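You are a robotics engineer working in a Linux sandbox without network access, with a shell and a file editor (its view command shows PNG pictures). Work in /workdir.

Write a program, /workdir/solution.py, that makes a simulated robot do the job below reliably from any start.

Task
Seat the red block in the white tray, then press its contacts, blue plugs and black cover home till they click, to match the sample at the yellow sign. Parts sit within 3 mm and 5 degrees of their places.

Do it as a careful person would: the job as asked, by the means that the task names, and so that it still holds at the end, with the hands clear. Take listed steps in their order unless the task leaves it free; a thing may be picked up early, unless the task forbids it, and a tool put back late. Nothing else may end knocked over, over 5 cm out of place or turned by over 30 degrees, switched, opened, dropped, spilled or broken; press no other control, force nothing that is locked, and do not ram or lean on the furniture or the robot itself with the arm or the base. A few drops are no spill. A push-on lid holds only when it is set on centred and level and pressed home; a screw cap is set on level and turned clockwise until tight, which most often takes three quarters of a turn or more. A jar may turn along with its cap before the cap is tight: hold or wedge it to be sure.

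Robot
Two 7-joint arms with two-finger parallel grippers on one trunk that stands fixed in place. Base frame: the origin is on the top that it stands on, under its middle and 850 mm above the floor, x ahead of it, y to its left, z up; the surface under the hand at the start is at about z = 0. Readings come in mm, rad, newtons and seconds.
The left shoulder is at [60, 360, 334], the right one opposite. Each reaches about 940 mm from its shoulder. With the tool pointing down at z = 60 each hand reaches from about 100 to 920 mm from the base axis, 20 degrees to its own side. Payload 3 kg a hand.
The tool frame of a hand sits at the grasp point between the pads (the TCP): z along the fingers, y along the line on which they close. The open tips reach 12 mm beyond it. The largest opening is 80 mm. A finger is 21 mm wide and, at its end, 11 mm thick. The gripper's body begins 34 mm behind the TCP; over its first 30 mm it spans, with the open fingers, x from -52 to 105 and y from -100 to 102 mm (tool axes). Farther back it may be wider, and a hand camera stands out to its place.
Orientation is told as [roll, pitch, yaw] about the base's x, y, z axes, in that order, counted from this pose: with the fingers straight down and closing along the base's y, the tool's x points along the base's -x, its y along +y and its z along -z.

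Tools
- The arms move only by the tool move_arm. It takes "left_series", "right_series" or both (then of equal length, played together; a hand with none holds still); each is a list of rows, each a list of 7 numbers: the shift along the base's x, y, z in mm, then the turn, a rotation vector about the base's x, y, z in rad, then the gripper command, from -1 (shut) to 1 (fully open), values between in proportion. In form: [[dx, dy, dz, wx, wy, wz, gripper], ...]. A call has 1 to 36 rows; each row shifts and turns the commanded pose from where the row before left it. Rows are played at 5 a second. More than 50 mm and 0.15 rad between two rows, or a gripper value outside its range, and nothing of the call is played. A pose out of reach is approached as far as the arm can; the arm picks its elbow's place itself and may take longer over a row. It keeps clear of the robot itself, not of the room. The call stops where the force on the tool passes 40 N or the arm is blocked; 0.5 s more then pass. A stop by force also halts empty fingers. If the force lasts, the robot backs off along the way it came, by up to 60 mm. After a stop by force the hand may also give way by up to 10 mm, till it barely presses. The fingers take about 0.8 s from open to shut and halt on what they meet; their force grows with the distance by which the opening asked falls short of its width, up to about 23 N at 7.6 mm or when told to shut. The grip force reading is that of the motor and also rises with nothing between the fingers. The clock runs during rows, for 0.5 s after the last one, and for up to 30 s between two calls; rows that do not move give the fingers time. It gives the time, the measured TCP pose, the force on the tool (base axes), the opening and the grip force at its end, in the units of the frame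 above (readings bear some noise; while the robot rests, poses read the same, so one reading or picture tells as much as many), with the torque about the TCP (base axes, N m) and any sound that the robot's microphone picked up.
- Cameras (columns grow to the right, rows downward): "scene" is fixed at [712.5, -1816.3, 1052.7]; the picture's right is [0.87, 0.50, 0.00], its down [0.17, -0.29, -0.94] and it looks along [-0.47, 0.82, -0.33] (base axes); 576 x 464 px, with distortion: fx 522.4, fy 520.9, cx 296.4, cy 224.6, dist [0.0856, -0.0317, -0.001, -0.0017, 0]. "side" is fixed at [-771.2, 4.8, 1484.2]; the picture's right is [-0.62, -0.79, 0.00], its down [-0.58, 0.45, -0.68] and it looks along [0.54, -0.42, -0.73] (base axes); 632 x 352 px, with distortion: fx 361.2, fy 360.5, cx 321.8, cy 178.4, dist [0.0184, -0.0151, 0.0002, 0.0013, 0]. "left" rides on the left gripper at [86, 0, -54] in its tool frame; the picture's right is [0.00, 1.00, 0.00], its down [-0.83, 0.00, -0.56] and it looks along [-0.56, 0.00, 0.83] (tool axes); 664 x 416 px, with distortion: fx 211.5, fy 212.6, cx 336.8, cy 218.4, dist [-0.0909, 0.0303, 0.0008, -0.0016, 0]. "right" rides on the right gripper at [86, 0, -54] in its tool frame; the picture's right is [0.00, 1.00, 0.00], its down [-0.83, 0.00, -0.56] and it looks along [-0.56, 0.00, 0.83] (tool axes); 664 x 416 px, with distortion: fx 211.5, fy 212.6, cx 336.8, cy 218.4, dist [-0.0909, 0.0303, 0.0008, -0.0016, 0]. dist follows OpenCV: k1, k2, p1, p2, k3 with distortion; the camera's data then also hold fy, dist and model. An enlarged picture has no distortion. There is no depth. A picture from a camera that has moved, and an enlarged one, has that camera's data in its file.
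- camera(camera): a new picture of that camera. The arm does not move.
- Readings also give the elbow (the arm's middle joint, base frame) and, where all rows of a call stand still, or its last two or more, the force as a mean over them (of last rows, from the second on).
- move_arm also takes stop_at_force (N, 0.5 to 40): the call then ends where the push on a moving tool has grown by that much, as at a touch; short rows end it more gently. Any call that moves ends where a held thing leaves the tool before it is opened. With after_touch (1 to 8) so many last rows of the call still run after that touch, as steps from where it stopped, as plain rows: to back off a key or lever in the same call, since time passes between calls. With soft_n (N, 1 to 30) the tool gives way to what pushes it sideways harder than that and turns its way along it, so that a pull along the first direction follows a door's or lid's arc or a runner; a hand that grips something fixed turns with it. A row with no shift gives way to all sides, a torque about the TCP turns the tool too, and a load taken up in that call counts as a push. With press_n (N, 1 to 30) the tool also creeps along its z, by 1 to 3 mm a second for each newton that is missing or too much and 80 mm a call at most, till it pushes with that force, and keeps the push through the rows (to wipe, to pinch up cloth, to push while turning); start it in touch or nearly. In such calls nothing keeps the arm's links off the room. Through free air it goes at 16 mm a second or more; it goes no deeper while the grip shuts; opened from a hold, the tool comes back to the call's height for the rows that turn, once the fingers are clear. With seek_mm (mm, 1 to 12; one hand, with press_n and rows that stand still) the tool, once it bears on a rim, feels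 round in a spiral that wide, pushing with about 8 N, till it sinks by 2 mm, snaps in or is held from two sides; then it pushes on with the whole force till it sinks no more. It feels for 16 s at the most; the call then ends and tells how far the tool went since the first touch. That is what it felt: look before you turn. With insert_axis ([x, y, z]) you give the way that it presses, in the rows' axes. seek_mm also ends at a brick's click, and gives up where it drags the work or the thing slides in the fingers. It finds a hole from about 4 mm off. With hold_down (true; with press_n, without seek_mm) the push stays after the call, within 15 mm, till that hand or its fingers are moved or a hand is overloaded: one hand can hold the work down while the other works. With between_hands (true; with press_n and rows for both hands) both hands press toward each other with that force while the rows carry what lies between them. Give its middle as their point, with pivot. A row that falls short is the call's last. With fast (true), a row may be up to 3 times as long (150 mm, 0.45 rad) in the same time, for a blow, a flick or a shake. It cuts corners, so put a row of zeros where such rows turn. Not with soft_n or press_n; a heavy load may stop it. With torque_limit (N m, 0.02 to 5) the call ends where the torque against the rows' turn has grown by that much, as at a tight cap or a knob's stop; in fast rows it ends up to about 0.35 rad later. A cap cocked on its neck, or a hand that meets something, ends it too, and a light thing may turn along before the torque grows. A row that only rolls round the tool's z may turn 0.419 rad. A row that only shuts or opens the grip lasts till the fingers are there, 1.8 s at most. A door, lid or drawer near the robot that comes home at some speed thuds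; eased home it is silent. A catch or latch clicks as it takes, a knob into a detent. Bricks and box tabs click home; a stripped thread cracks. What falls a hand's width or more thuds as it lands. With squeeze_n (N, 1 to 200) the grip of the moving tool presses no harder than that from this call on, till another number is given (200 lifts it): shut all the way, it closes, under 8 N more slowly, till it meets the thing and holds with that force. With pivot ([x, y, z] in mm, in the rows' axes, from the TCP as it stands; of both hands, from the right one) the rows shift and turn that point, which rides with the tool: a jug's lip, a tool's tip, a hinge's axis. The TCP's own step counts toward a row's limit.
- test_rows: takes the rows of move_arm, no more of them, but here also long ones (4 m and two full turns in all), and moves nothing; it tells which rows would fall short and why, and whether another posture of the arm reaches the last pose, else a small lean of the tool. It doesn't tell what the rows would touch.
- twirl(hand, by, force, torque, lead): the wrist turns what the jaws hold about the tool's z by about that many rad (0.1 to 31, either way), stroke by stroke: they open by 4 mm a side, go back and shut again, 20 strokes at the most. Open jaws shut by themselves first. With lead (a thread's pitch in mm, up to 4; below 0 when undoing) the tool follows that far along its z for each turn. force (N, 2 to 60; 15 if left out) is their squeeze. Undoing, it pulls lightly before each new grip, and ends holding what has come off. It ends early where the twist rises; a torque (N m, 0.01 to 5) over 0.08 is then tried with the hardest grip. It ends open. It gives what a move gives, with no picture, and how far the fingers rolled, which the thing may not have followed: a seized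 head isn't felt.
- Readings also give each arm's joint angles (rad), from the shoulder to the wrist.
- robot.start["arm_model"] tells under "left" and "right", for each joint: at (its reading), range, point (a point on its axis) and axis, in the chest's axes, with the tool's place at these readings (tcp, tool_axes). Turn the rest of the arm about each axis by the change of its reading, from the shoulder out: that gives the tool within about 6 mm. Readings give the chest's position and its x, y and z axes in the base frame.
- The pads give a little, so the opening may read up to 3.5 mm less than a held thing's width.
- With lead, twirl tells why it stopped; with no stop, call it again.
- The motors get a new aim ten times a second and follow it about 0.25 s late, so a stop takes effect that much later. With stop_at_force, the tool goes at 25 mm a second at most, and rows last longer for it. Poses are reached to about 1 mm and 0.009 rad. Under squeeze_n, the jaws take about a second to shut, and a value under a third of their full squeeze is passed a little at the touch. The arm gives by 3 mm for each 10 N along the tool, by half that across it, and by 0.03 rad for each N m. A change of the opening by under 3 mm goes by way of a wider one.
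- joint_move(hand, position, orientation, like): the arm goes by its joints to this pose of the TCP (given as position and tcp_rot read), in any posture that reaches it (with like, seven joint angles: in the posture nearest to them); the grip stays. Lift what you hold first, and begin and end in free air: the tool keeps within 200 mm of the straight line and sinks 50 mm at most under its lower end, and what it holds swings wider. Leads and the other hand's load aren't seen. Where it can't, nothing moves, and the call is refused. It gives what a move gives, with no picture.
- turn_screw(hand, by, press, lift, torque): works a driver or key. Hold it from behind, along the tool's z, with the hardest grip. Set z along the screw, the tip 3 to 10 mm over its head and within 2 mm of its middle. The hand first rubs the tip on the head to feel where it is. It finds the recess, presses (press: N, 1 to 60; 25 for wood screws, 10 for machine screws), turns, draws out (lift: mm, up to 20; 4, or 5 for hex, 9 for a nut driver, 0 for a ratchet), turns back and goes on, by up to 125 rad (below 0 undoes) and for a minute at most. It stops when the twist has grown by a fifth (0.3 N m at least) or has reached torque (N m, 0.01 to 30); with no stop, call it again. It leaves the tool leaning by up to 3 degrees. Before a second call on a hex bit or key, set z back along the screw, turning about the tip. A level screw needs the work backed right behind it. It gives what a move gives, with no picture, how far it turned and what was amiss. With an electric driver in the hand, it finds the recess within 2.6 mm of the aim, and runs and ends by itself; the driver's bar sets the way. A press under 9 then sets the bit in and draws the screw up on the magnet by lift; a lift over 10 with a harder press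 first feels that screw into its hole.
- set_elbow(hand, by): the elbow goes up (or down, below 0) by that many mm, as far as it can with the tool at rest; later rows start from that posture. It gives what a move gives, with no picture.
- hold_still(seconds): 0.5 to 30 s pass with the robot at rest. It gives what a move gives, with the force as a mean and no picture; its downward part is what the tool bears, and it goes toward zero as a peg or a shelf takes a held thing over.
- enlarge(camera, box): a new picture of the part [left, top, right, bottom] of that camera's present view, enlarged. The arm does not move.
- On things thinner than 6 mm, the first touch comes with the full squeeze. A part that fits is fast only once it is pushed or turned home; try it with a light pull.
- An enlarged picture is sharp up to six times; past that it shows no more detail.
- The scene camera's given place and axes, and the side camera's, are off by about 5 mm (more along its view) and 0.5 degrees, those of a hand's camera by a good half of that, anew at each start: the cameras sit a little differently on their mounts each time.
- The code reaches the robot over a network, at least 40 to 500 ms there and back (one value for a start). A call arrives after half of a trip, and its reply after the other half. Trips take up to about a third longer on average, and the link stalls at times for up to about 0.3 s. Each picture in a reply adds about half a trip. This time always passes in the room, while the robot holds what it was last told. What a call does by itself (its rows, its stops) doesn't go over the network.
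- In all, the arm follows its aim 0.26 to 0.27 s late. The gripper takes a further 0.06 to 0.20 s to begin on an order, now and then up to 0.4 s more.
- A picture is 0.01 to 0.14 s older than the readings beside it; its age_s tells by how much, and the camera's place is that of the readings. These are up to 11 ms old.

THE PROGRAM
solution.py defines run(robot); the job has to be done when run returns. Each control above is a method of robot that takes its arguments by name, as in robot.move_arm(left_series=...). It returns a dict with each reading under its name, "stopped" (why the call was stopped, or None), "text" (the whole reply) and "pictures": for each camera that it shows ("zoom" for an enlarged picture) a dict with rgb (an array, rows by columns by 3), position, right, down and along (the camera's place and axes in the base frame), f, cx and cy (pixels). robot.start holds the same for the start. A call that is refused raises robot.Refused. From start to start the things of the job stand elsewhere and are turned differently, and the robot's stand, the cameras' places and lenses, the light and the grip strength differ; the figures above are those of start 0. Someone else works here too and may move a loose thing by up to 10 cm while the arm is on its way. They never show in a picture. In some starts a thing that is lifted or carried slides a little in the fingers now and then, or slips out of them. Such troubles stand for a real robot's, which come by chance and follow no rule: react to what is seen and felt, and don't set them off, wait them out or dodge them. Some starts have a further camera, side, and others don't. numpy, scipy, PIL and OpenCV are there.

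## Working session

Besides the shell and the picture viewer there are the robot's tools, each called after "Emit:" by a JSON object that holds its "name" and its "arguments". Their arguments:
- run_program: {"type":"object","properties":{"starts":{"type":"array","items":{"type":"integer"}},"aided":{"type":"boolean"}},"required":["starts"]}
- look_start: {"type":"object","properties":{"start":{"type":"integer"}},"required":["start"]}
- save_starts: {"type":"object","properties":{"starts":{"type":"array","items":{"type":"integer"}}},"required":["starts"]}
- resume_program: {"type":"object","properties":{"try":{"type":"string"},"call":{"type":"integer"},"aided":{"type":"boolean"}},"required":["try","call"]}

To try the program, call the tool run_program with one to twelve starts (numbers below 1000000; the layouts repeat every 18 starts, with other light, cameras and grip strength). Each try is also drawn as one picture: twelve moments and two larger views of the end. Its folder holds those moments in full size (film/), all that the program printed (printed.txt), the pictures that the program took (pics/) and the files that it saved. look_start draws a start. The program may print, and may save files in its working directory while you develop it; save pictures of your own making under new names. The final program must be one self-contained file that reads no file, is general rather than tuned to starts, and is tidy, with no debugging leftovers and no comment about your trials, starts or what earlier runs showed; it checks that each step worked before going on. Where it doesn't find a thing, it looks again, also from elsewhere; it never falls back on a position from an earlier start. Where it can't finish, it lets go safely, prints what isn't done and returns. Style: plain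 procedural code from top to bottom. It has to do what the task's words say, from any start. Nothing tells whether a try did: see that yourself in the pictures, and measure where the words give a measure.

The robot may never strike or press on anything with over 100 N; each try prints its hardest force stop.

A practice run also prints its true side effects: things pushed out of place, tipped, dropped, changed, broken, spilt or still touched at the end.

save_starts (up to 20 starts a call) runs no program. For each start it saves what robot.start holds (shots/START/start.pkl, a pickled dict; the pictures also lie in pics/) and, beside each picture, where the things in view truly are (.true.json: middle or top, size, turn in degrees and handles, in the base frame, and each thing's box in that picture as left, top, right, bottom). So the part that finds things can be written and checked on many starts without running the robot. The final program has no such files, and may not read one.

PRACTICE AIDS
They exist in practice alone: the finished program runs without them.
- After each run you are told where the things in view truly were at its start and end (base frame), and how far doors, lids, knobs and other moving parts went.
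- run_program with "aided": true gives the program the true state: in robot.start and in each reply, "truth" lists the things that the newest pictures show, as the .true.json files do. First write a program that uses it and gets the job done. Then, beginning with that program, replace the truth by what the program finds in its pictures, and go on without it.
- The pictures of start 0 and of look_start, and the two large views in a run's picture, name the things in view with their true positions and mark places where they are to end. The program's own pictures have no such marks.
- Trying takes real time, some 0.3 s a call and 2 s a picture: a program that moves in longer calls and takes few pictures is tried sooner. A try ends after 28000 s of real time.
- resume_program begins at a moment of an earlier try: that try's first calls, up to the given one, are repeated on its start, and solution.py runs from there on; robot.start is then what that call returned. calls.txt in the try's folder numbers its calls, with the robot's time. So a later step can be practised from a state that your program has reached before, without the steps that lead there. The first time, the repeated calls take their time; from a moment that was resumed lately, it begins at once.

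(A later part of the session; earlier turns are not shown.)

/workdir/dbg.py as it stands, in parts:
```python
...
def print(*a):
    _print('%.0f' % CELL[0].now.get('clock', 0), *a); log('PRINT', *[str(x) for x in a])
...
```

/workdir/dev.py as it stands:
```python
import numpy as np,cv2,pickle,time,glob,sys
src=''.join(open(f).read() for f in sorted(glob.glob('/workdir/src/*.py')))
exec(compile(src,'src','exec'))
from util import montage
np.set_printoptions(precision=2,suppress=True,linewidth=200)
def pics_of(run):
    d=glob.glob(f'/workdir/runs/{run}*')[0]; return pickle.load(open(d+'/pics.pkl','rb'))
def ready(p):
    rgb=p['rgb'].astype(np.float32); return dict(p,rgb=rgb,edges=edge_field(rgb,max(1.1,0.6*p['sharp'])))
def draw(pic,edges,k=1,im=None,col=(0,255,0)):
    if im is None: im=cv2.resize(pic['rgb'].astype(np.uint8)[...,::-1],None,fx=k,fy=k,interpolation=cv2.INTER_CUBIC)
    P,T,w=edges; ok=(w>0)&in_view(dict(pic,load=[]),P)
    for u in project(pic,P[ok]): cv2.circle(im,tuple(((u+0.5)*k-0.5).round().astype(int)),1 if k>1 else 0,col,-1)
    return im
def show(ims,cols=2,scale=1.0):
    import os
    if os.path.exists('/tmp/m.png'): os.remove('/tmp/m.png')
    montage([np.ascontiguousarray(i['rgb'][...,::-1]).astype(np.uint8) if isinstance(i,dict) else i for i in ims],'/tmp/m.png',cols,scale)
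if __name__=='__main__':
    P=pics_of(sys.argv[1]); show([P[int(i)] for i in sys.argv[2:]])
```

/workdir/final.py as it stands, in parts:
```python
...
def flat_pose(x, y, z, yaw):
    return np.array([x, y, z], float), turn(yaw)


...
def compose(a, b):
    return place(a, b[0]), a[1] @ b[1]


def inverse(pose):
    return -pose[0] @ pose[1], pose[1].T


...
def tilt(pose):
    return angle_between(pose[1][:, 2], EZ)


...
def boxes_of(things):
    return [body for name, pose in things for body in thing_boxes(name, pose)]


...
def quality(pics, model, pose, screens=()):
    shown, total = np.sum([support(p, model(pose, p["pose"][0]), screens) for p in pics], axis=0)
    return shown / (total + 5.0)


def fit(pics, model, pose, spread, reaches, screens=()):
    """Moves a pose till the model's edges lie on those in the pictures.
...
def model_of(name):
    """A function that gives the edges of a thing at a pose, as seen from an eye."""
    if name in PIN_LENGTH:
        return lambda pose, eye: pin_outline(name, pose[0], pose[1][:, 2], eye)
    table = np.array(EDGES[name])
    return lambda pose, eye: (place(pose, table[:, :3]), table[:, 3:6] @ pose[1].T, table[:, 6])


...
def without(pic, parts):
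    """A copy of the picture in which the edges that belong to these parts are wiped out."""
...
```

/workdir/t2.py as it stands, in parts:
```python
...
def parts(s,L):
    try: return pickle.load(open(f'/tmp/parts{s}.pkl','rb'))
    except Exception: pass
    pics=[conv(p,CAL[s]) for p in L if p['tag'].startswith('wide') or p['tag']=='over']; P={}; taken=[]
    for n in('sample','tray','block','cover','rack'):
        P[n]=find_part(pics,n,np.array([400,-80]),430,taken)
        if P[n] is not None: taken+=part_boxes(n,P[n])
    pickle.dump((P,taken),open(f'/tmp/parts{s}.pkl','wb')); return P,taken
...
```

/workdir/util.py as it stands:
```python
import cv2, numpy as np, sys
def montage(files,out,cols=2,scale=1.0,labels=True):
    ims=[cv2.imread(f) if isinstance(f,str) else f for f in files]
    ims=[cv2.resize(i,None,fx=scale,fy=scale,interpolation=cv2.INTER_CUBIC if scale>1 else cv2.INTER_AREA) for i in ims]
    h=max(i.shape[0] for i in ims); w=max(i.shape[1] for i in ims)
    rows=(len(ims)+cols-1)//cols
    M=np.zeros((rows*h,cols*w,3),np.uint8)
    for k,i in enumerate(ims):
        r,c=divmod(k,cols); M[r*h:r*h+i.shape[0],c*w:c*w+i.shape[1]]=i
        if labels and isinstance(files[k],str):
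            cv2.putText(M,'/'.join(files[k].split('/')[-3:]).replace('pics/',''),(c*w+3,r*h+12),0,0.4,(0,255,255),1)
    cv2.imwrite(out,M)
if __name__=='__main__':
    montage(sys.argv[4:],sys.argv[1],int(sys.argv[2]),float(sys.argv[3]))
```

View /tmp/m.png

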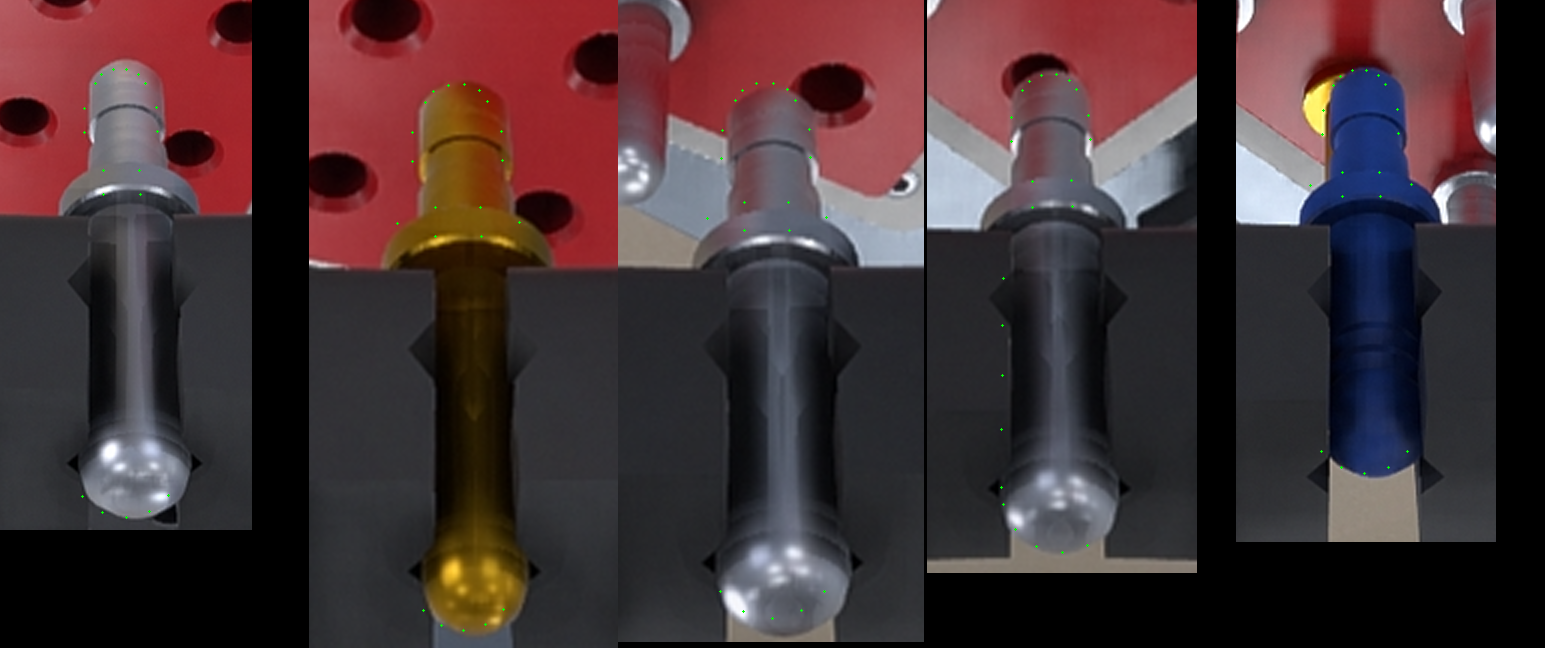

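```bash
cd /workdir; cat > t6.py <<'EOF'
from dev import *
A=pics_of('014_start4'); C=pics_of('014_start15')
p=ready(A[20]); L=p['state']['load']['right']; W=compose(p['tool'],L['pose'])
print(quality([dict(p,load=[])],model_of('block'),W))
W2=fit([dict(p,load=[])],model_of('block'),W,(3,1,5,1,10,1),(5,4,3,2,1,.7,.5)); print(compose(inverse(p['tool']),W2)[0],tilt(W2),quality([dict(p,load=[])],model_of('block'),W2))
im=draw(p,model_of('block')(W,None)); im=draw(p,model_of('block')(W2,None),im=im,col=(255,255,0))
q=ready(C[54]); pose=flat_pose(391.4,-59.5,4,0); parts=q['state']['parts']
e=without(q,parts)['edges']
show([im,draw(q,model_of('silver')(pose,q['pose'][0])),C[55],np.uint8(255*np.linalg.norm(e,axis=-1))[...,None].repeat(3,2)],2)
Q=[ready(C[54]),ready(C[55])]
print(quality(Q,model_of('silver'),pose,boxes_of(parts.items())),quality([without(x,parts) for x in Q],model_of('silver'),pose,boxes_of(parts.items())), list(parts))
EOF
python3 t6.py
```

```text
0.30920459576460335
[-17.79  -0.57  30.49] 0.502033765940531 0.5293996489074098
0.5397956822152193 0.14463055537772093 ['sample', 'tray', 'cover', 'rack', 'block']
```

View /tmp/m.png

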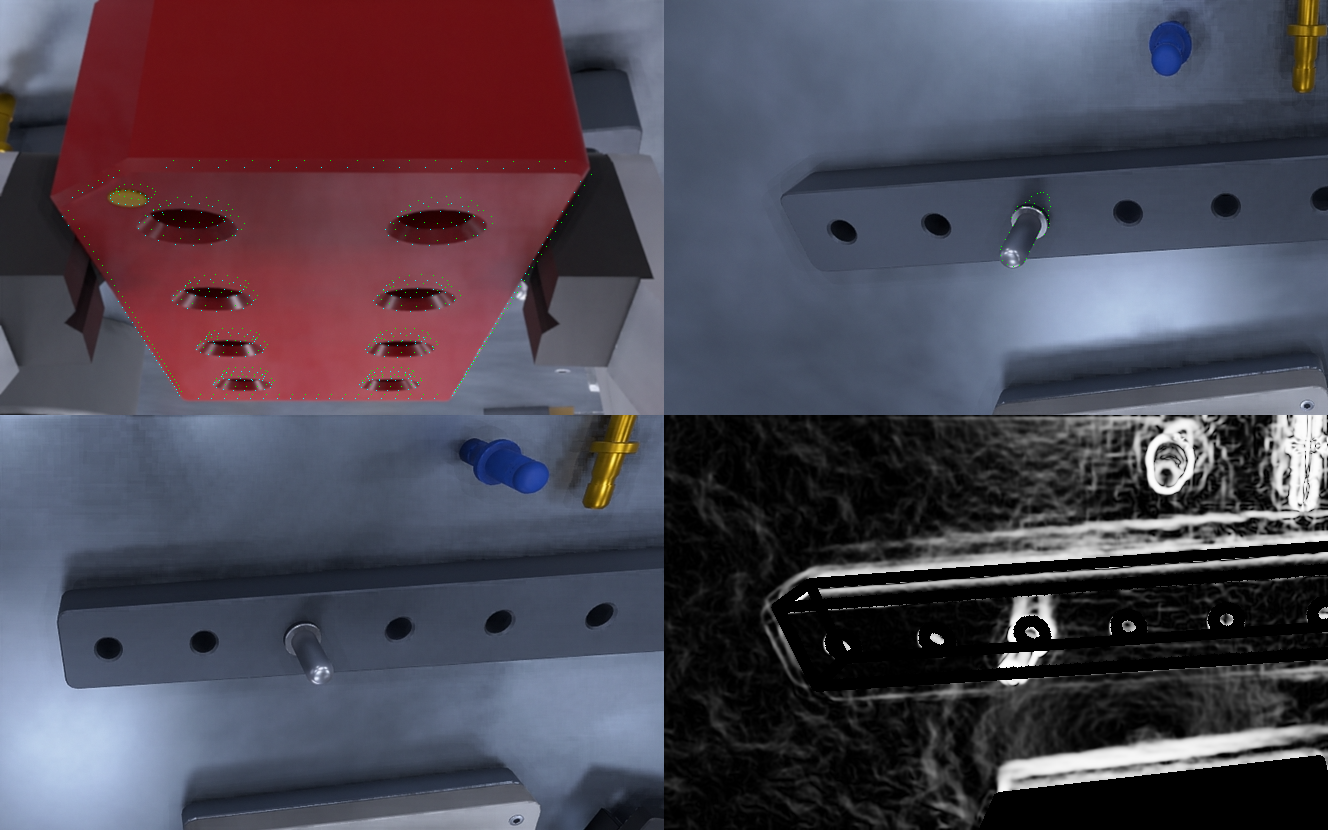

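```bash
cd /workdir; cat data.py; grep -v "photo\|play" runs/014_start3/trace.txt | cut -c1-230 | sed -n '/== seat_cover/,$p' | head -30; grep -v "photo" runs/014_start3/trace.txt | cut -c1-200 | tail -12
```

```text
import pickle,glob,json,numpy as np
def runs():
    return {int(d.split('start')[1]):d for d in glob.glob('runs/00[78]_start*')}
def load(s):
    L=pickle.load(open(runs()[s]+'/log.pkl','rb'))
    tr={}
    lists=[L[-1]['first'],L[-1]['last']]+[p['S'].get('truth',[]) for p in L[:-1]]+[json.load(open(f))['things'] for f in glob.glob(f'shots/{s%18}/pics/*.true.json')]
    for l in lists:
        for t in l: tr[(t['name'],tuple(t['centre']))]=t
    return L[:-1],list(tr.values())
 418.9 == seat_cover real 719 cpu 90
 424.3  best_part [pic61,pic62] cover <347.3 128.9 -1.3|44.7 0.0 -0.0> 0.87
 424.3  find_pins [pic61,pic62] s[276.7 150.    5.2  94.8]:0.20 s[380.8 106.7  21.    2.1]:0.16 s[292.2 178.9  21.2   0.8]:0.13 s[307.7 159.8   7.2  93.4]:0.11 s[366.1  69.7  20.6   1.6]:0.11
 424.3 PRINT cover: there is no room to take it
 424.3 == seat_cover real 733 cpu 97
 435.6  best_part [pic63,pic64] cover <347.1 128.8 -1.1|44.7 0.0 -0.0> 0.86
 435.6  find_pins [pic63,pic64] s[378.9 105.2  20.3   2. ]:0.17 s[369.   59.5   6.1  91.8]:0.15 s[281.8 183.1   6.   91.8]:0.14 s[289.3 176.8  21.    0.4]:0.12 s[300.4 144.2   6.6  92.2]:0.10 s[367.2  76.2  19.9   4.8]:0.10
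 444.5  grasp cover <347.1 128.8 -1.1|44.7 0.0 -0.0> [right,<330.1 111.9 15.9|44.7 0.0 -0.0>] 58
 449.7  closed <-24.5 -0.0 17.9|0.0 0.1 -0.0> 49.70
 454.3  base pic66 <447.7 63.4 13.9|141.3 -0.0 -0.0> 0.89
 456.5  held pic67 (6, 12, 20) True <-25.5 0.5 18.1|0.2 -0.2 0.1> 0.82
 460.4  lower 0.13
 463.0  lower -0.27
 449.7   play r 1  <329.7 111.5 17.2|44.7 0.0 0.0> err [-0.2 -0.1  0.8] F [-0.4  0.4 -0.7] w 49.70 
 449.7  closed <-24.5 -0.0 17.9|0.0 0.1 -0.0> 49.70
 454.3   play r 16  <432.3 75.6 113.0|141.3 0.0 -0.1> err [ 0.6 -0.4 -0.8] F [ 0.5 -0.2 -1.5] w 49.70 
 454.3  base pic66 <447.7 63.4 13.9|141.3 -0.0 -0.0> 0.89
 456.5   play r 2  <466.9 48.4 93.8|141.3 -0.1 0.1> err [ 0.1  0.4 -1. ] F [-0.2  0.3 -0.7] w 49.70 
 456.5  held pic67 (6, 12, 20) True <-25.5 0.5 18.1|0.2 -0.2 0.1> 0.82
 460.4   play r 3 5.0 <467.0 48.7 72.3|141.3 -0.1 0.1> err [-0.9  0.7  0.1] F [-0.5  0.4  0.8] w 49.70 
 460.4  lower 0.13
 463.0   play r 9 4.0 <467.2 47.5 54.9|141.7 0.1 -0.3> err [-0.7 -0.5 -0.3] F [ 0.1 -0.4 -0.2] w 49.70 
 463.0  lower -0.27
 464.3   play r 1  <466.9 47.9 54.7|141.7 0.4 -0.1> err [-0.7  0.1 -0.4] F [ 0.3 -0.1 -0.4] w 58.70 
 465.4   play r 1  <466.5 47.0 89.2|141.6 0.4 -0.1> err [-0.8 -0.8 -0.7] F [-0.7  0.4  1. ] w 58.70 
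```

```bash
cd /workdir; wc -l src/*.py; cat mk.sh; cat src/a_head.py src/b_vision.py
```

```text
  195 src/a_head.py
  265 src/b_vision.py
   94 src/c_pins.py
  186 src/d_motion.py
  265 src/e_look.py
  413 src/f_skills.py
 1418 total
#!/bin/bash
cd /workdir; cat src/*.py > final.py; cat final.py dbg.py > solution.py; python3 -m pyflakes final.py 2>/dev/null; python3 -c "exec(open('final.py').read())"; wc -l final.py
"""Assemble the connector: block into the tray, then contacts, plugs and cover, as in the sample.

Units are mm and degrees. A pose is a pair (position, rotation matrix). A box is a pair
(pose, half sizes). Things are found by matching their edges in the hand cameras' pictures.
"""
import heapq
import itertools
from types import SimpleNamespace

import cv2
import numpy as np
from scipy import fft, ndimage
from scipy.optimize import least_squares
from scipy.spatial.transform import Rotation

EX, EY, EZ = np.eye(3)
ORIGIN = (np.zeros(3), np.eye(3))
TABLE = ((np.array([0.0, 0.0, -25.0]), np.eye(3)), np.array([2000.0, 2000.0, 25.0]))
CLUTTER = ((np.array([0.0, 0.0, 19.0]), np.eye(3)), TABLE[1])
BOX_SIGNS = np.array([[x, y, z] for x in (-1, 1) for y in (-1, 1) for z in (-1, 1)])
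BOX_EDGES = [(a, a | bit) for a in range(8) for bit in (1, 2, 4) if not a & bit]
TOOL_DOWN = np.diag([-1.0, 1.0, -1.0])
SHOULDER = {"left": np.array([60.0, 360.0, 334.0]), "right": np.array([60.0, -360.0, 334.0])}
EASY_YAW = {"left": -45.0, "right": 45.0}
OTHER = {"left": "right", "right": "left"}
REST = {"left": (350.0, 580.0, 400.0), "right": (350.0, -580.0, 400.0)}
MEETING = (460.0, 0.0, 230.0)
HOVER_HEIGHT = 62.0
SURE = 0.33

# The parts, each in its own frame: origin under its middle, yellow key dot towards -x, -y.
SIZE = {"tray": (140, 84, 24), "sample": (140, 84, 24), "block": (104, 50, 24),
        "cover": (111, 50, 20), "rack": (256, 30, 20)}
HOLES = np.array([[x, y, 24.0] for y in (-12.5, 12.5) for x in (-37.5, -12.5, 12.5, 37.5)])
TRAY_MARKS = np.array([[-58, -32, 24.0], [-61, 33, 24.15], [61, 33, 24.15], [61, -33, 24.15]])
KEY_DOT = {"tray": TRAY_MARKS[0], "sample": TRAY_MARKS[0], "block": np.array([-45.6, -17.0, 24.0])}
RACK_HOLES = np.array([[x, 0, 4.0] for x in range(-112, 113, 32)])
POCKET_FLOOR = 15.0
COVER_SEAT = 28.0
TIP_RADIUS, SHANK, SHANK_RADIUS, COLLAR_TOP, COLLAR_RADIUS = 2.5, 16.0, 3.4, 18.6, 5.9
PIN_LENGTH = {"silver": 42.0, "gold": 42.0, "blue": 38.0}
PIN_RADIUS = {"silver": 4.0, "gold": 3.0, "blue": 4.0}
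FINGERTIPS_AT = {"block": 10.5, "cover": 5.0, "silver": 22.0, "gold": 22.0, "blue": 21.5}


# ---------------------------------------------------------------- geometry

def unit(v):
    return v / np.maximum(np.linalg.norm(v, axis=-1, keepdims=True), 1e-9)


def turn(yaw, pitch=0.0):
    return Rotation.from_euler("ZY", [yaw, pitch], degrees=True).as_matrix()


def heading(v):
    return np.degrees(np.arctan2(v[1], v[0]))


def wrap(angle):
    return (angle + 180.0) % 360.0 - 180.0


def angle_between(a, b):
    return np.degrees(np.arccos(np.clip(unit(a) @ unit(b), -1, 1)))


def swing(a, b):
    """The smallest rotation that takes the direction a to b."""
    return Rotation.from_rotvec(unit(np.cross(a, b)) * angle_between(a, b), degrees=True).as_matrix()


def flat_pose(x, y, z, yaw):
    return np.array([x, y, z], float), turn(yaw)


def place(pose, points):
    return np.asarray(points, float) @ pose[1].T + pose[0]


def local(pose, points):
    return (np.asarray(points, float) - pose[0]) @ pose[1]


def compose(a, b):
    return place(a, b[0]), a[1] @ b[1]


def inverse(pose):
    return -pose[0] @ pose[1], pose[1].T


def shifted(pose, by):
    return pose[0] + by, pose[1]


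def blend(a, b, share):
    by = Rotation.from_matrix(b[1] @ a[1].T).as_rotvec()
    return a[0] + share * (b[0] - a[0]), Rotation.from_rotvec(share * by).as_matrix() @ a[1]


def tilt(pose):
    return angle_between(pose[1][:, 2], EZ)


def box(pose, low, high):
    low, high = np.array(low, float), np.array(high, float)
    return (place(pose, (low + high) / 2), pose[1]), (high - low) / 2


def corners(body, margin=0.0):
    return place(body[0], BOX_SIGNS * (body[1] + margin))


def distance_to(bodies, points):
    """The distance of each point from the nearest box, below zero inside one."""
    nearest = np.full(np.shape(points)[:-1], np.inf)
    for pose, half in bodies:
        out = np.abs(local(pose, points)) - half
        gap = np.linalg.norm(np.maximum(out, 0), axis=-1) + np.minimum(out.max(-1), 0)
        nearest = np.minimum(nearest, gap)
    return nearest


def blocked(bodies, eye, points):
    """Tells for each point whether a box lies between it and the eye."""
    hit = np.zeros(points.shape[:-1], bool)
    for pose, half in bodies:
        start, way = local(pose, eye), (points - eye) @ pose[1] + 1e-9
        a, b = (-half - start) / way, (half - start) / way
        enter, leave = np.minimum(a, b).max(-1), np.maximum(a, b).min(-1)
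        hit |= (enter < leave) & (enter < 1) & (leave > 0)
    return hit


def finger_boxes(tool, opening):
    bodies = []
    for side in (-1, 1):
        for inner, outer, front, back in ((0, 11.5, 12, -9), (6, 18, -9, -16), (6, 26, -16, -36)):
            y = sorted([side * (opening / 2 + inner), side * (opening / 2 + outer)])
            bodies.append(box(tool, (-10.5, y[0], back), (10.5, y[1], front)))
    return bodies


def palm_boxes(tool):
    camera = compose(tool, (np.array([92.0, 0, -63.0]), turn(0, -34.0)))
    return [box(tool, (-21, -104, -104), (21, 104, -35)), box(tool, (-53, -17, -82), (-21, 17, -41)),
            box(tool, (21, -8, -100), (85, 8, -68)), box(camera, (-14, -14, -14), (14, 14, 14)),
            box(tool, (-46, -46, -200), (46, 46, -102)), box(tool, (-75, -75, -145), (0, 75, -106))]


def trunk_boxes():
    return [box(ORIGIN, (-60, -60, 0), (60, 60, 330))] + [
        box((SHOULDER[hand] * [1, 1, 0], np.eye(3)), (-150, -75, 0), (72, 75, 140)) for hand in SHOULDER]


def thing_boxes(name, pose):
    if name in PIN_LENGTH:
        top = PIN_LENGTH[name]
        return [box(pose, (-r, -r, low), (r, r, high)) for r, low, high in (
            (3.0, 0, SHANK), (5.2, SHANK, COLLAR_TOP), (0.87 * PIN_RADIUS[name], COLLAR_TOP, top - 2), (1.5, top - 2, top))]
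    x, y, z = SIZE[name]
    bodies = [box(pose, (-x / 2, -y / 2, 0), (x / 2, y / 2, z))]
    if name == "sample":
        bodies += [box(pose, (-56, -25, 0), (56, 25, 48)), box(pose, (-42, -17, 0), (42, 17, 65)),
                   box(pose, (-67, 42, 0), (67, 46, 123))]
    return bodies


def boxes_of(things):
    return [body for name, pose in things for body in thing_boxes(name, pose)]


def edge_points(bodies, spacing):
    points = []
    for body in bodies:
        ends = corners(body)
        for a, b in BOX_EDGES:
            points.append(np.linspace(ends[a], ends[b], 2 + int(np.linalg.norm(ends[b] - ends[a]) / spacing)))
    return np.concatenate(points)


def shape_of(bodies, spacing):
    return bodies, edge_points(bodies, spacing)


def gap(shape, pose, obstacles):
    """The least distance between the obstacles and a shape that is given in the frame of this pose."""
    bodies, points = shape[0], place(pose, shape[1])
    low, high = points.min(0) - 40, points.max(0) + 40
    near = [b for b in obstacles if (np.abs(b[0][0] - (low + high) / 2) < (high - low) / 2 + np.abs(b[0][1]) @ b[1]).all()]
    if not near:
        return 40.0
    tips = local(pose, np.concatenate([corners(b) for b in near]))
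    return min(40.0, distance_to(near, points).min(), distance_to(bodies, tips).min())
# ---------------------------------------------------------------- pictures

def project(pic, points):
    q = local(pic["pose"], points)
    return q[..., :2] / np.maximum(q[..., 2:], 1.0) * pic["f"] + pic["centre"]


def sample(image, uv):
    flat = uv.reshape(-1, 2).astype(np.float32)
    padded = np.zeros((len(flat) // 1024 + 1, 1024, 2), np.float32)
    padded.reshape(-1, 2)[:len(flat)] = flat
    values = cv2.remap(image, padded, None, cv2.INTER_LINEAR, borderMode=cv2.BORDER_REPLICATE)
    return values.reshape(-1, image.shape[2])[:len(flat)].reshape(uv.shape[:-1] + image.shape[2:])


def in_view(pic, points, screens=()):
    uv = project(pic, points)
    inside = ((uv > 2) & (uv < np.array(pic["rgb"].shape[1::-1]) - 3)).all(-1)
    return inside & ~blocked(pic["screens"] + pic["load"] + list(screens), pic["pose"][0], points)


def colours(pics, points, screens=()):
    """The colours at these points, from all pictures that show them."""
    found = [sample(p["rgb"], project(p, points))[in_view(p, points, screens)] for p in pics]
    return np.concatenate(found)


def hue(rgb, name):
    r, g, b = np.moveaxis(rgb, -1, 0)
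    lead = {"red": r - 2 * g + b - np.abs(g - b), "gold": np.minimum(r, 1.5 * g) - b, "blue": b - (r + g) / 2}[name]
    return lead / (rgb.max(-1) + 20.0)


def hue_at(pics, points, name, screens=()):
    rgb = colours(pics, points, screens)
    return float(np.median(hue(rgb, name))) if len(rgb) else 0.0


def edge_field(rgb, blur):
    """The strength and doubled direction of the edge at each pixel, whichever side is brighter."""
    smooth = cv2.GaussianBlur(np.log(rgb + 25.0), (0, 0), blur)
    gx, gy = (cv2.Sobel(smooth, cv2.CV_32F, a, 1 - a, scale=blur / 8) for a in (1, 0))
    xx, yy, xy = (gx * gx).mean(-1), (gy * gy).mean(-1), (gx * gy).mean(-1)
    floor = max(0.018 ** 2, 8 * float(np.median(xx + yy)))
    return np.dstack([xx - yy, 2 * xy]) / (xx + yy + floor)[..., None]


def support(pic, edges, screens=()):
    """How much of these edges the picture shows, and how much of them it could show."""
    points, tangents, weights = edges
    normal = unit((np.cross(tangents, points - pic["pose"][0]) @ pic["pose"][1])[..., :2])
    field = sample(pic["edges"], project(pic, points))
    match = field[..., 0] * (normal[..., 0] ** 2 - normal[..., 1] ** 2) + field[..., 1] * 2 * normal.prod(-1)
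    weights = weights * in_view(pic, points, screens)
    return (match * weights).sum(-1), weights.sum(-1)


def quality(pics, model, pose, screens=()):
    shown, total = np.sum([support(p, model(pose, p["pose"][0]), screens) for p in pics], axis=0)
    return shown / (total + 5.0)


def fit(pics, model, pose, spread, reaches, screens=()):
    """Moves a pose till the model's edges lie on those in the pictures.

    spread: how far it may be off along and about its own axes; reaches: the search width per round.
    """
    first = pose
    prior = np.diag(1 / np.r_[spread[:3], np.radians(spread[3:])] ** 2)
    for reach in reaches:
        rows, offsets, trust = [], [], []
        for pic in pics:
            eye = pic["pose"][0]
            points, tangents, weights = model(pose, eye)
            keep = (weights > 0) & in_view(pic, points, screens)
            if not keep.any():
                continue
            points, tangents, weights = points[keep], tangents[keep], weights[keep]
            pixel = np.linalg.norm(pose[0] - eye) / pic["f"]
            width = max(reach, 1.5 * pixel)
            steps = np.arange(-np.ceil(2 * width / pixel) - 2, np.ceil(2 * width / pixel) + 3) * pixel / 2
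            normal = unit(np.cross(tangents, points - eye))
            line = points[:, None] + steps[:, None] * normal[:, None]
            profile = sum(sample(pic["rgb"], project(pic, line + k * pixel * tangents[:, None])) for k in (-1, 0, 1))
            slope = ndimage.gaussian_filter1d(np.log(profile / 3 + 25.0), 1.6, axis=1, order=1, mode="nearest")
            slope = np.linalg.norm(slope, axis=-1)
            peak = (slope[:, 1:-1] >= slope[:, :-2]) & (slope[:, 1:-1] > slope[:, 2:])
            best = 1 + (np.sqrt(slope[:, 1:-1]) * peak * np.exp(-(steps[1:-1] / width) ** 2)).argmax(1)
            before, at, after = (slope[np.arange(len(best)), best + k] for k in (-1, 0, 1))
            offsets.append(steps[best] + np.clip((after - before) / (2 * at - before - after + 1e-9), -1, 1) * pixel / 4)
            trust.append(weights * peak.any(1) * at ** 2 / (at ** 2 + 0.015 ** 2) / (0.3 ** 2 + pixel ** 2))
            rows.append(np.hstack([normal @ pose[1], np.cross(points - pose[0], normal) @ pose[1]]))
        if not rows:
            break
        rows, offsets, trust = np.vstack(rows), np.concatenate(offsets), np.concatenate(trust)
        gone = np.r_[local(first, pose[0]), Rotation.from_matrix(first[1].T @ pose[1]).as_rotvec()]
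        step = np.zeros(6)
        for scale in (1.0, 0.5, 0.3, 0.3):
            weight = trust / (1 + ((offsets - rows @ step) / (scale * reach)) ** 2)
            step = np.linalg.solve((rows.T * weight) @ rows + prior, (rows.T * weight) @ offsets - prior @ gone)
        pose = compose(pose, (step[:3], Rotation.from_rotvec(step[3:]).as_matrix()))
    return pose


# ---------------------------------------------------------------- edge models

def polyline(vertices, z, weight=1.0):
    rows = []
    for a, b in zip(np.array(vertices[:-1], float), np.array(vertices[1:], float)):
        length = np.linalg.norm(b - a)
        for t in np.linspace(3, length - 3, int(length / 2.5)):
            rows.append([*(a + t * unit(b - a)), z, *unit(b - a), 0, weight])
    return rows


def rectangle(x, y, z, weight=1.0, key=0.0):
    return polyline([(-x + key, -y), (x, -y), (x, y), (-x, y), (-x, -y + key)] + [(-x + key, -y)] * (key > 0), z, weight)


def rings(centres, radius, z, weight=1.0):
    angles = np.linspace(0, 2 * np.pi, 16, endpoint=False)
    return [[c[0] + radius * np.cos(a), c[1] + radius * np.sin(a), z, -np.sin(a), np.cos(a), 0, weight]
            for c in centres for a in angles]


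EDGES = {
    "tray": rectangle(70, 42, 23.5, 0.5) + rectangle(52.5, 25.5, 23, 1.0, 9.0) + rings([KEY_DOT["tray"]], 4.5, 24, 2.0),
    "sample": rectangle(55.3, 24.8, 48) + rings(HOLES, 4.6, 48, 0.5) + rings([KEY_DOT["tray"]], 4.5, 24, 2.0)
    + polyline([(-70, 42), (-70, -42), (70, -42), (70, 42)], 23.5, 0.5),
    "block": rectangle(51.7, 24.7, 23.6, 0.5, 9.0) + rings(HOLES, 5.0, 24) + rings(HOLES, 3.7, 22.7, 0.5)
    + rings([KEY_DOT["block"]], 1.8, 24),
    "cover": rectangle(55.3, 24.8, 19.8) + rings(HOLES, 5.0, 20),
    "rack": rectangle(127.7, 14.7, 19.7, 0.5) + rings(RACK_HOLES, 4.2, 20),
}


def model_of(name):
    """A function that gives the edges of a thing at a pose, as seen from an eye."""
    if name in PIN_LENGTH:
        return lambda pose, eye: pin_outline(name, pose[0], pose[1][:, 2], eye)
    table = np.array(EDGES[name])
    return lambda pose, eye: (place(pose, table[:, :3]), table[:, 3:6] @ pose[1].T, table[:, 6])


def pin_outline(kind, foot, axis, eye):
    """The edges of pins as seen from the eye; foot and axis may hold many pins at once."""
    radius, length = PIN_RADIUS[kind], PIN_LENGTH[kind]
    foot, axis = foot[..., None, :], axis[..., None, :]
    sight = unit(eye - foot - 22 * axis)
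    cos = (sight * axis).sum(-1)
    sin = np.sqrt(np.maximum(1 - cos ** 2, 1e-4))
    side = unit(np.cross(axis, sight) + 1e-6)
    near, up = np.cross(side, axis), np.cross(sight, side)
    pieces = []
    for r, heights, beyond in ((radius, np.linspace(COLLAR_TOP + 2, length - radius, 5), -cos),
                               (SHANK_RADIUS, np.array([3.0, 6.0, 13.0]), cos)):
        h, s = np.tile(heights, 2), np.repeat([-1.0, 1.0], len(heights))
        clear = np.abs(h - (SHANK + COLLAR_TOP) / 2) * sin > 5 * beyond + 1.5 * sin
        pieces.append((foot + h[:, None] * axis + r * s[:, None] * side, axis, 1.5 * sin * clear))
    a = np.radians(np.arange(-75, 76, 25))[:, None]
    pieces.append((foot + (length - radius) * axis + radius * (np.cos(a) * up + np.sin(a) * side),
                   np.cos(a) * side - np.sin(a) * up, 0.8 * (cos > -0.6)))
    a = np.radians(np.arange(15, 360, 30))[:, None]
    front, wide = np.cos(a[:, 0]) > 0, np.abs(np.sin(a[:, 0])) > 0.8
    for h, r, shown in ((COLLAR_TOP, COLLAR_RADIUS, front | wide & (cos > 0) | ~wide & (sin < 0.15)),
                        (SHANK, COLLAR_RADIUS, front & (sin > 0.4) | wide & (cos < 0)),
                        (0.3, TIP_RADIUS, 0.8 * (front & (sin > 0.35)))):
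        tangent = np.cos(a) * side - np.sin(a) * near
        seen_length = np.linalg.norm(np.cross(tangent, sight), axis=-1)
        pieces.append((foot + h * axis + r * (np.cos(a) * near + np.sin(a) * side), tangent, shown * seen_length))
    return (np.concatenate([p for p, _, _ in pieces], -2),
            np.concatenate([np.broadcast_to(t, p.shape) for p, t, _ in pieces], -2),
            np.concatenate([np.broadcast_to(w, p.shape[:-1]) for p, _, w in pieces], -1))


# ---------------------------------------------------------------- finding things

def ground_grid(centre, half, step, z):
    x, y = np.meshgrid(*(centre[k] + np.arange(-half, half + step / 2, step) for k in (0, 1)))
    return np.dstack([x, y, np.full_like(x, z)])


def peaks(score, count, apart):
    top = (score == ndimage.maximum_filter(score, apart)) & (score > 0)
    order = np.argsort(-score[top])[:count]
    return [tuple(index) for index in np.argwhere(top)[order]]


def part_guesses(pics, name, ground, half, count):
    """The likeliest poses of a part that lies on this plane, as (score, pose), from its top edges in a plan view."""
    table = np.array(EDGES[name])
    table = table[table[:, 2] > table[:, 2].max() - 1.2]
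    plan = ground_grid((0, 0), half, 1.0, table[:, 2].max())
    grid, field, views = place(ground, plan), 0, 0
    for pic in pics:
        seen = in_view(pic, grid[::4, ::4]).repeat(4, 0).repeat(4, 1)[:len(grid), :len(grid)]
        edges = edge_field(sample(pic["rgb"], project(pic, grid)), 1.0)
        field, views = field + (edges[..., 0] + 1j * edges[..., 1]) * seen, views + seen
    field = ndimage.gaussian_filter(field / np.maximum(views, 1), 1.2)[::2, ::2]
    size = fft.next_fast_len(len(field) + SIZE[name][0] // 4 + 8)
    spectrum = fft.fft2(field.astype(np.complex64), (size, size))
    best, best_yaw = np.zeros(field.shape), np.zeros(field.shape)
    for yaw in np.arange(0, 180, 360 / SIZE[name][0]):
        cell = np.round(table[:, :3] @ turn(yaw).T / 2).astype(int)
        tangent = table[:, 3:6] @ turn(yaw).T
        stamp = np.zeros((size, size), np.complex64)
        np.add.at(stamp, (cell[:, 1], cell[:, 0]), -table[:, 6] * (tangent[:, 0] + 1j * tangent[:, 1]) ** 2)
        score = fft.ifft2(spectrum * np.conj(fft.fft2(stamp))).real[:len(field), :len(field)]
        best_yaw[score > best] = yaw
        best = np.maximum(best, score)
    return [(best[i, j], compose(ground, flat_pose(*plan[2 * i, 2 * j, :2], 0, best_yaw[i, j])))
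            for i, j in peaks(best, count, 9)]


def keyed(pics, name, pose):
    """Of a pose and its half turn, the one that has the yellow dot in its place, and how yellow that is."""
    ring = ground_grid(KEY_DOT[name], 1.0, 1.0, KEY_DOT[name][2]).reshape(-1, 3)
    options = [(pose[0], pose[1] @ turn(a)) for a in (0, 180)]
    yellow = [hue_at(pics, place(p, ring), "gold") for p in options]
    return options[int(np.argmax(yellow))], max(yellow)


def looks_like(pics, name, pose, screens):
    """Whether the colours at this pose are those of the part."""
    top = place(pose, [[x, 0, 48 if name == "sample" else SIZE[name][2]] for x in (-45, -25, 0, 25, 45)])
    if (hue_at(pics, top, "red", screens) > 0.2) != (name == "block"):
        return False
    return name not in ("tray", "sample") or keyed(pics, name, pose)[1] > 0.15


def best_part(pics, name, guesses, spread, screens):
    """The pose that fits best after starting from these guesses, or None."""
    model, best, best_pose = model_of(name), 0.4, None
    for pose in guesses:
        pose = fit(pics, model, pose, spread, (3, 2, 1), screens)
        if name in KEY_DOT:
            pose = keyed(pics, name, pose)[0]
        pose = fit(pics, model, pose, spread, (1.5, 1, 0.7), screens)
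        score = quality(pics, model, pose, screens)
        if score > best and looks_like(pics, name, pose, screens):
            best, best_pose = score, pose
    return best_pose


def find_part(pics, name, centre, half, taken=(), z=0.0, screens=()):
    """The pose of a part that lies flat within this square and outside the taken boxes, or None."""
    guesses = [pose for _, pose in part_guesses(pics, name, flat_pose(*centre[:2], z, 0), half, 10)
               if distance_to(taken, pose[0] + 5 * EZ) > 0]
    return best_part(pics, name, guesses, (5, 5, 0.5, 0.01, 0.01, 5), screens)


def find_propped_part(pics, name, centre, sample_pose):
    """The pose of a part that lies on or leans against something near this place, or None."""
    normals = [EZ] + [turn(a, lean) @ EZ for lean, step in ((15, 60), (30, 30), (45, 30)) for a in range(0, 360, step)]
    guesses = []
    for pic in pics[:2]:
        found = [guess for normal in normals for z in range(14, 90, 12) for guess in part_guesses(
            [pic], name, ([*centre[:2], z] - SIZE[name][2] * normal, swing(EZ, normal)), 100, 2)]
        found = [guess for guess in found if np.linalg.norm((guess[1][0] - sample_pose[0])[:2]) > 45]
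        for _, pose in sorted(found, key=lambda guess: -guess[0])[:8]:
            pose = fit([pic], model_of(name), pose, (5, 5, 10, 10, 10, 5), (3, 2, 1.5, 1))
            sight = unit(pose[0] - pic["pose"][0])
            guesses.append(max((shifted(pose, d * sight) for d in np.arange(-12, 13, 1.5)),
                               key=lambda option: quality(pics, model_of(name), option)))
    return best_part(pics, name, guesses, (5, 5, 5, 8, 8, 5), ())
```

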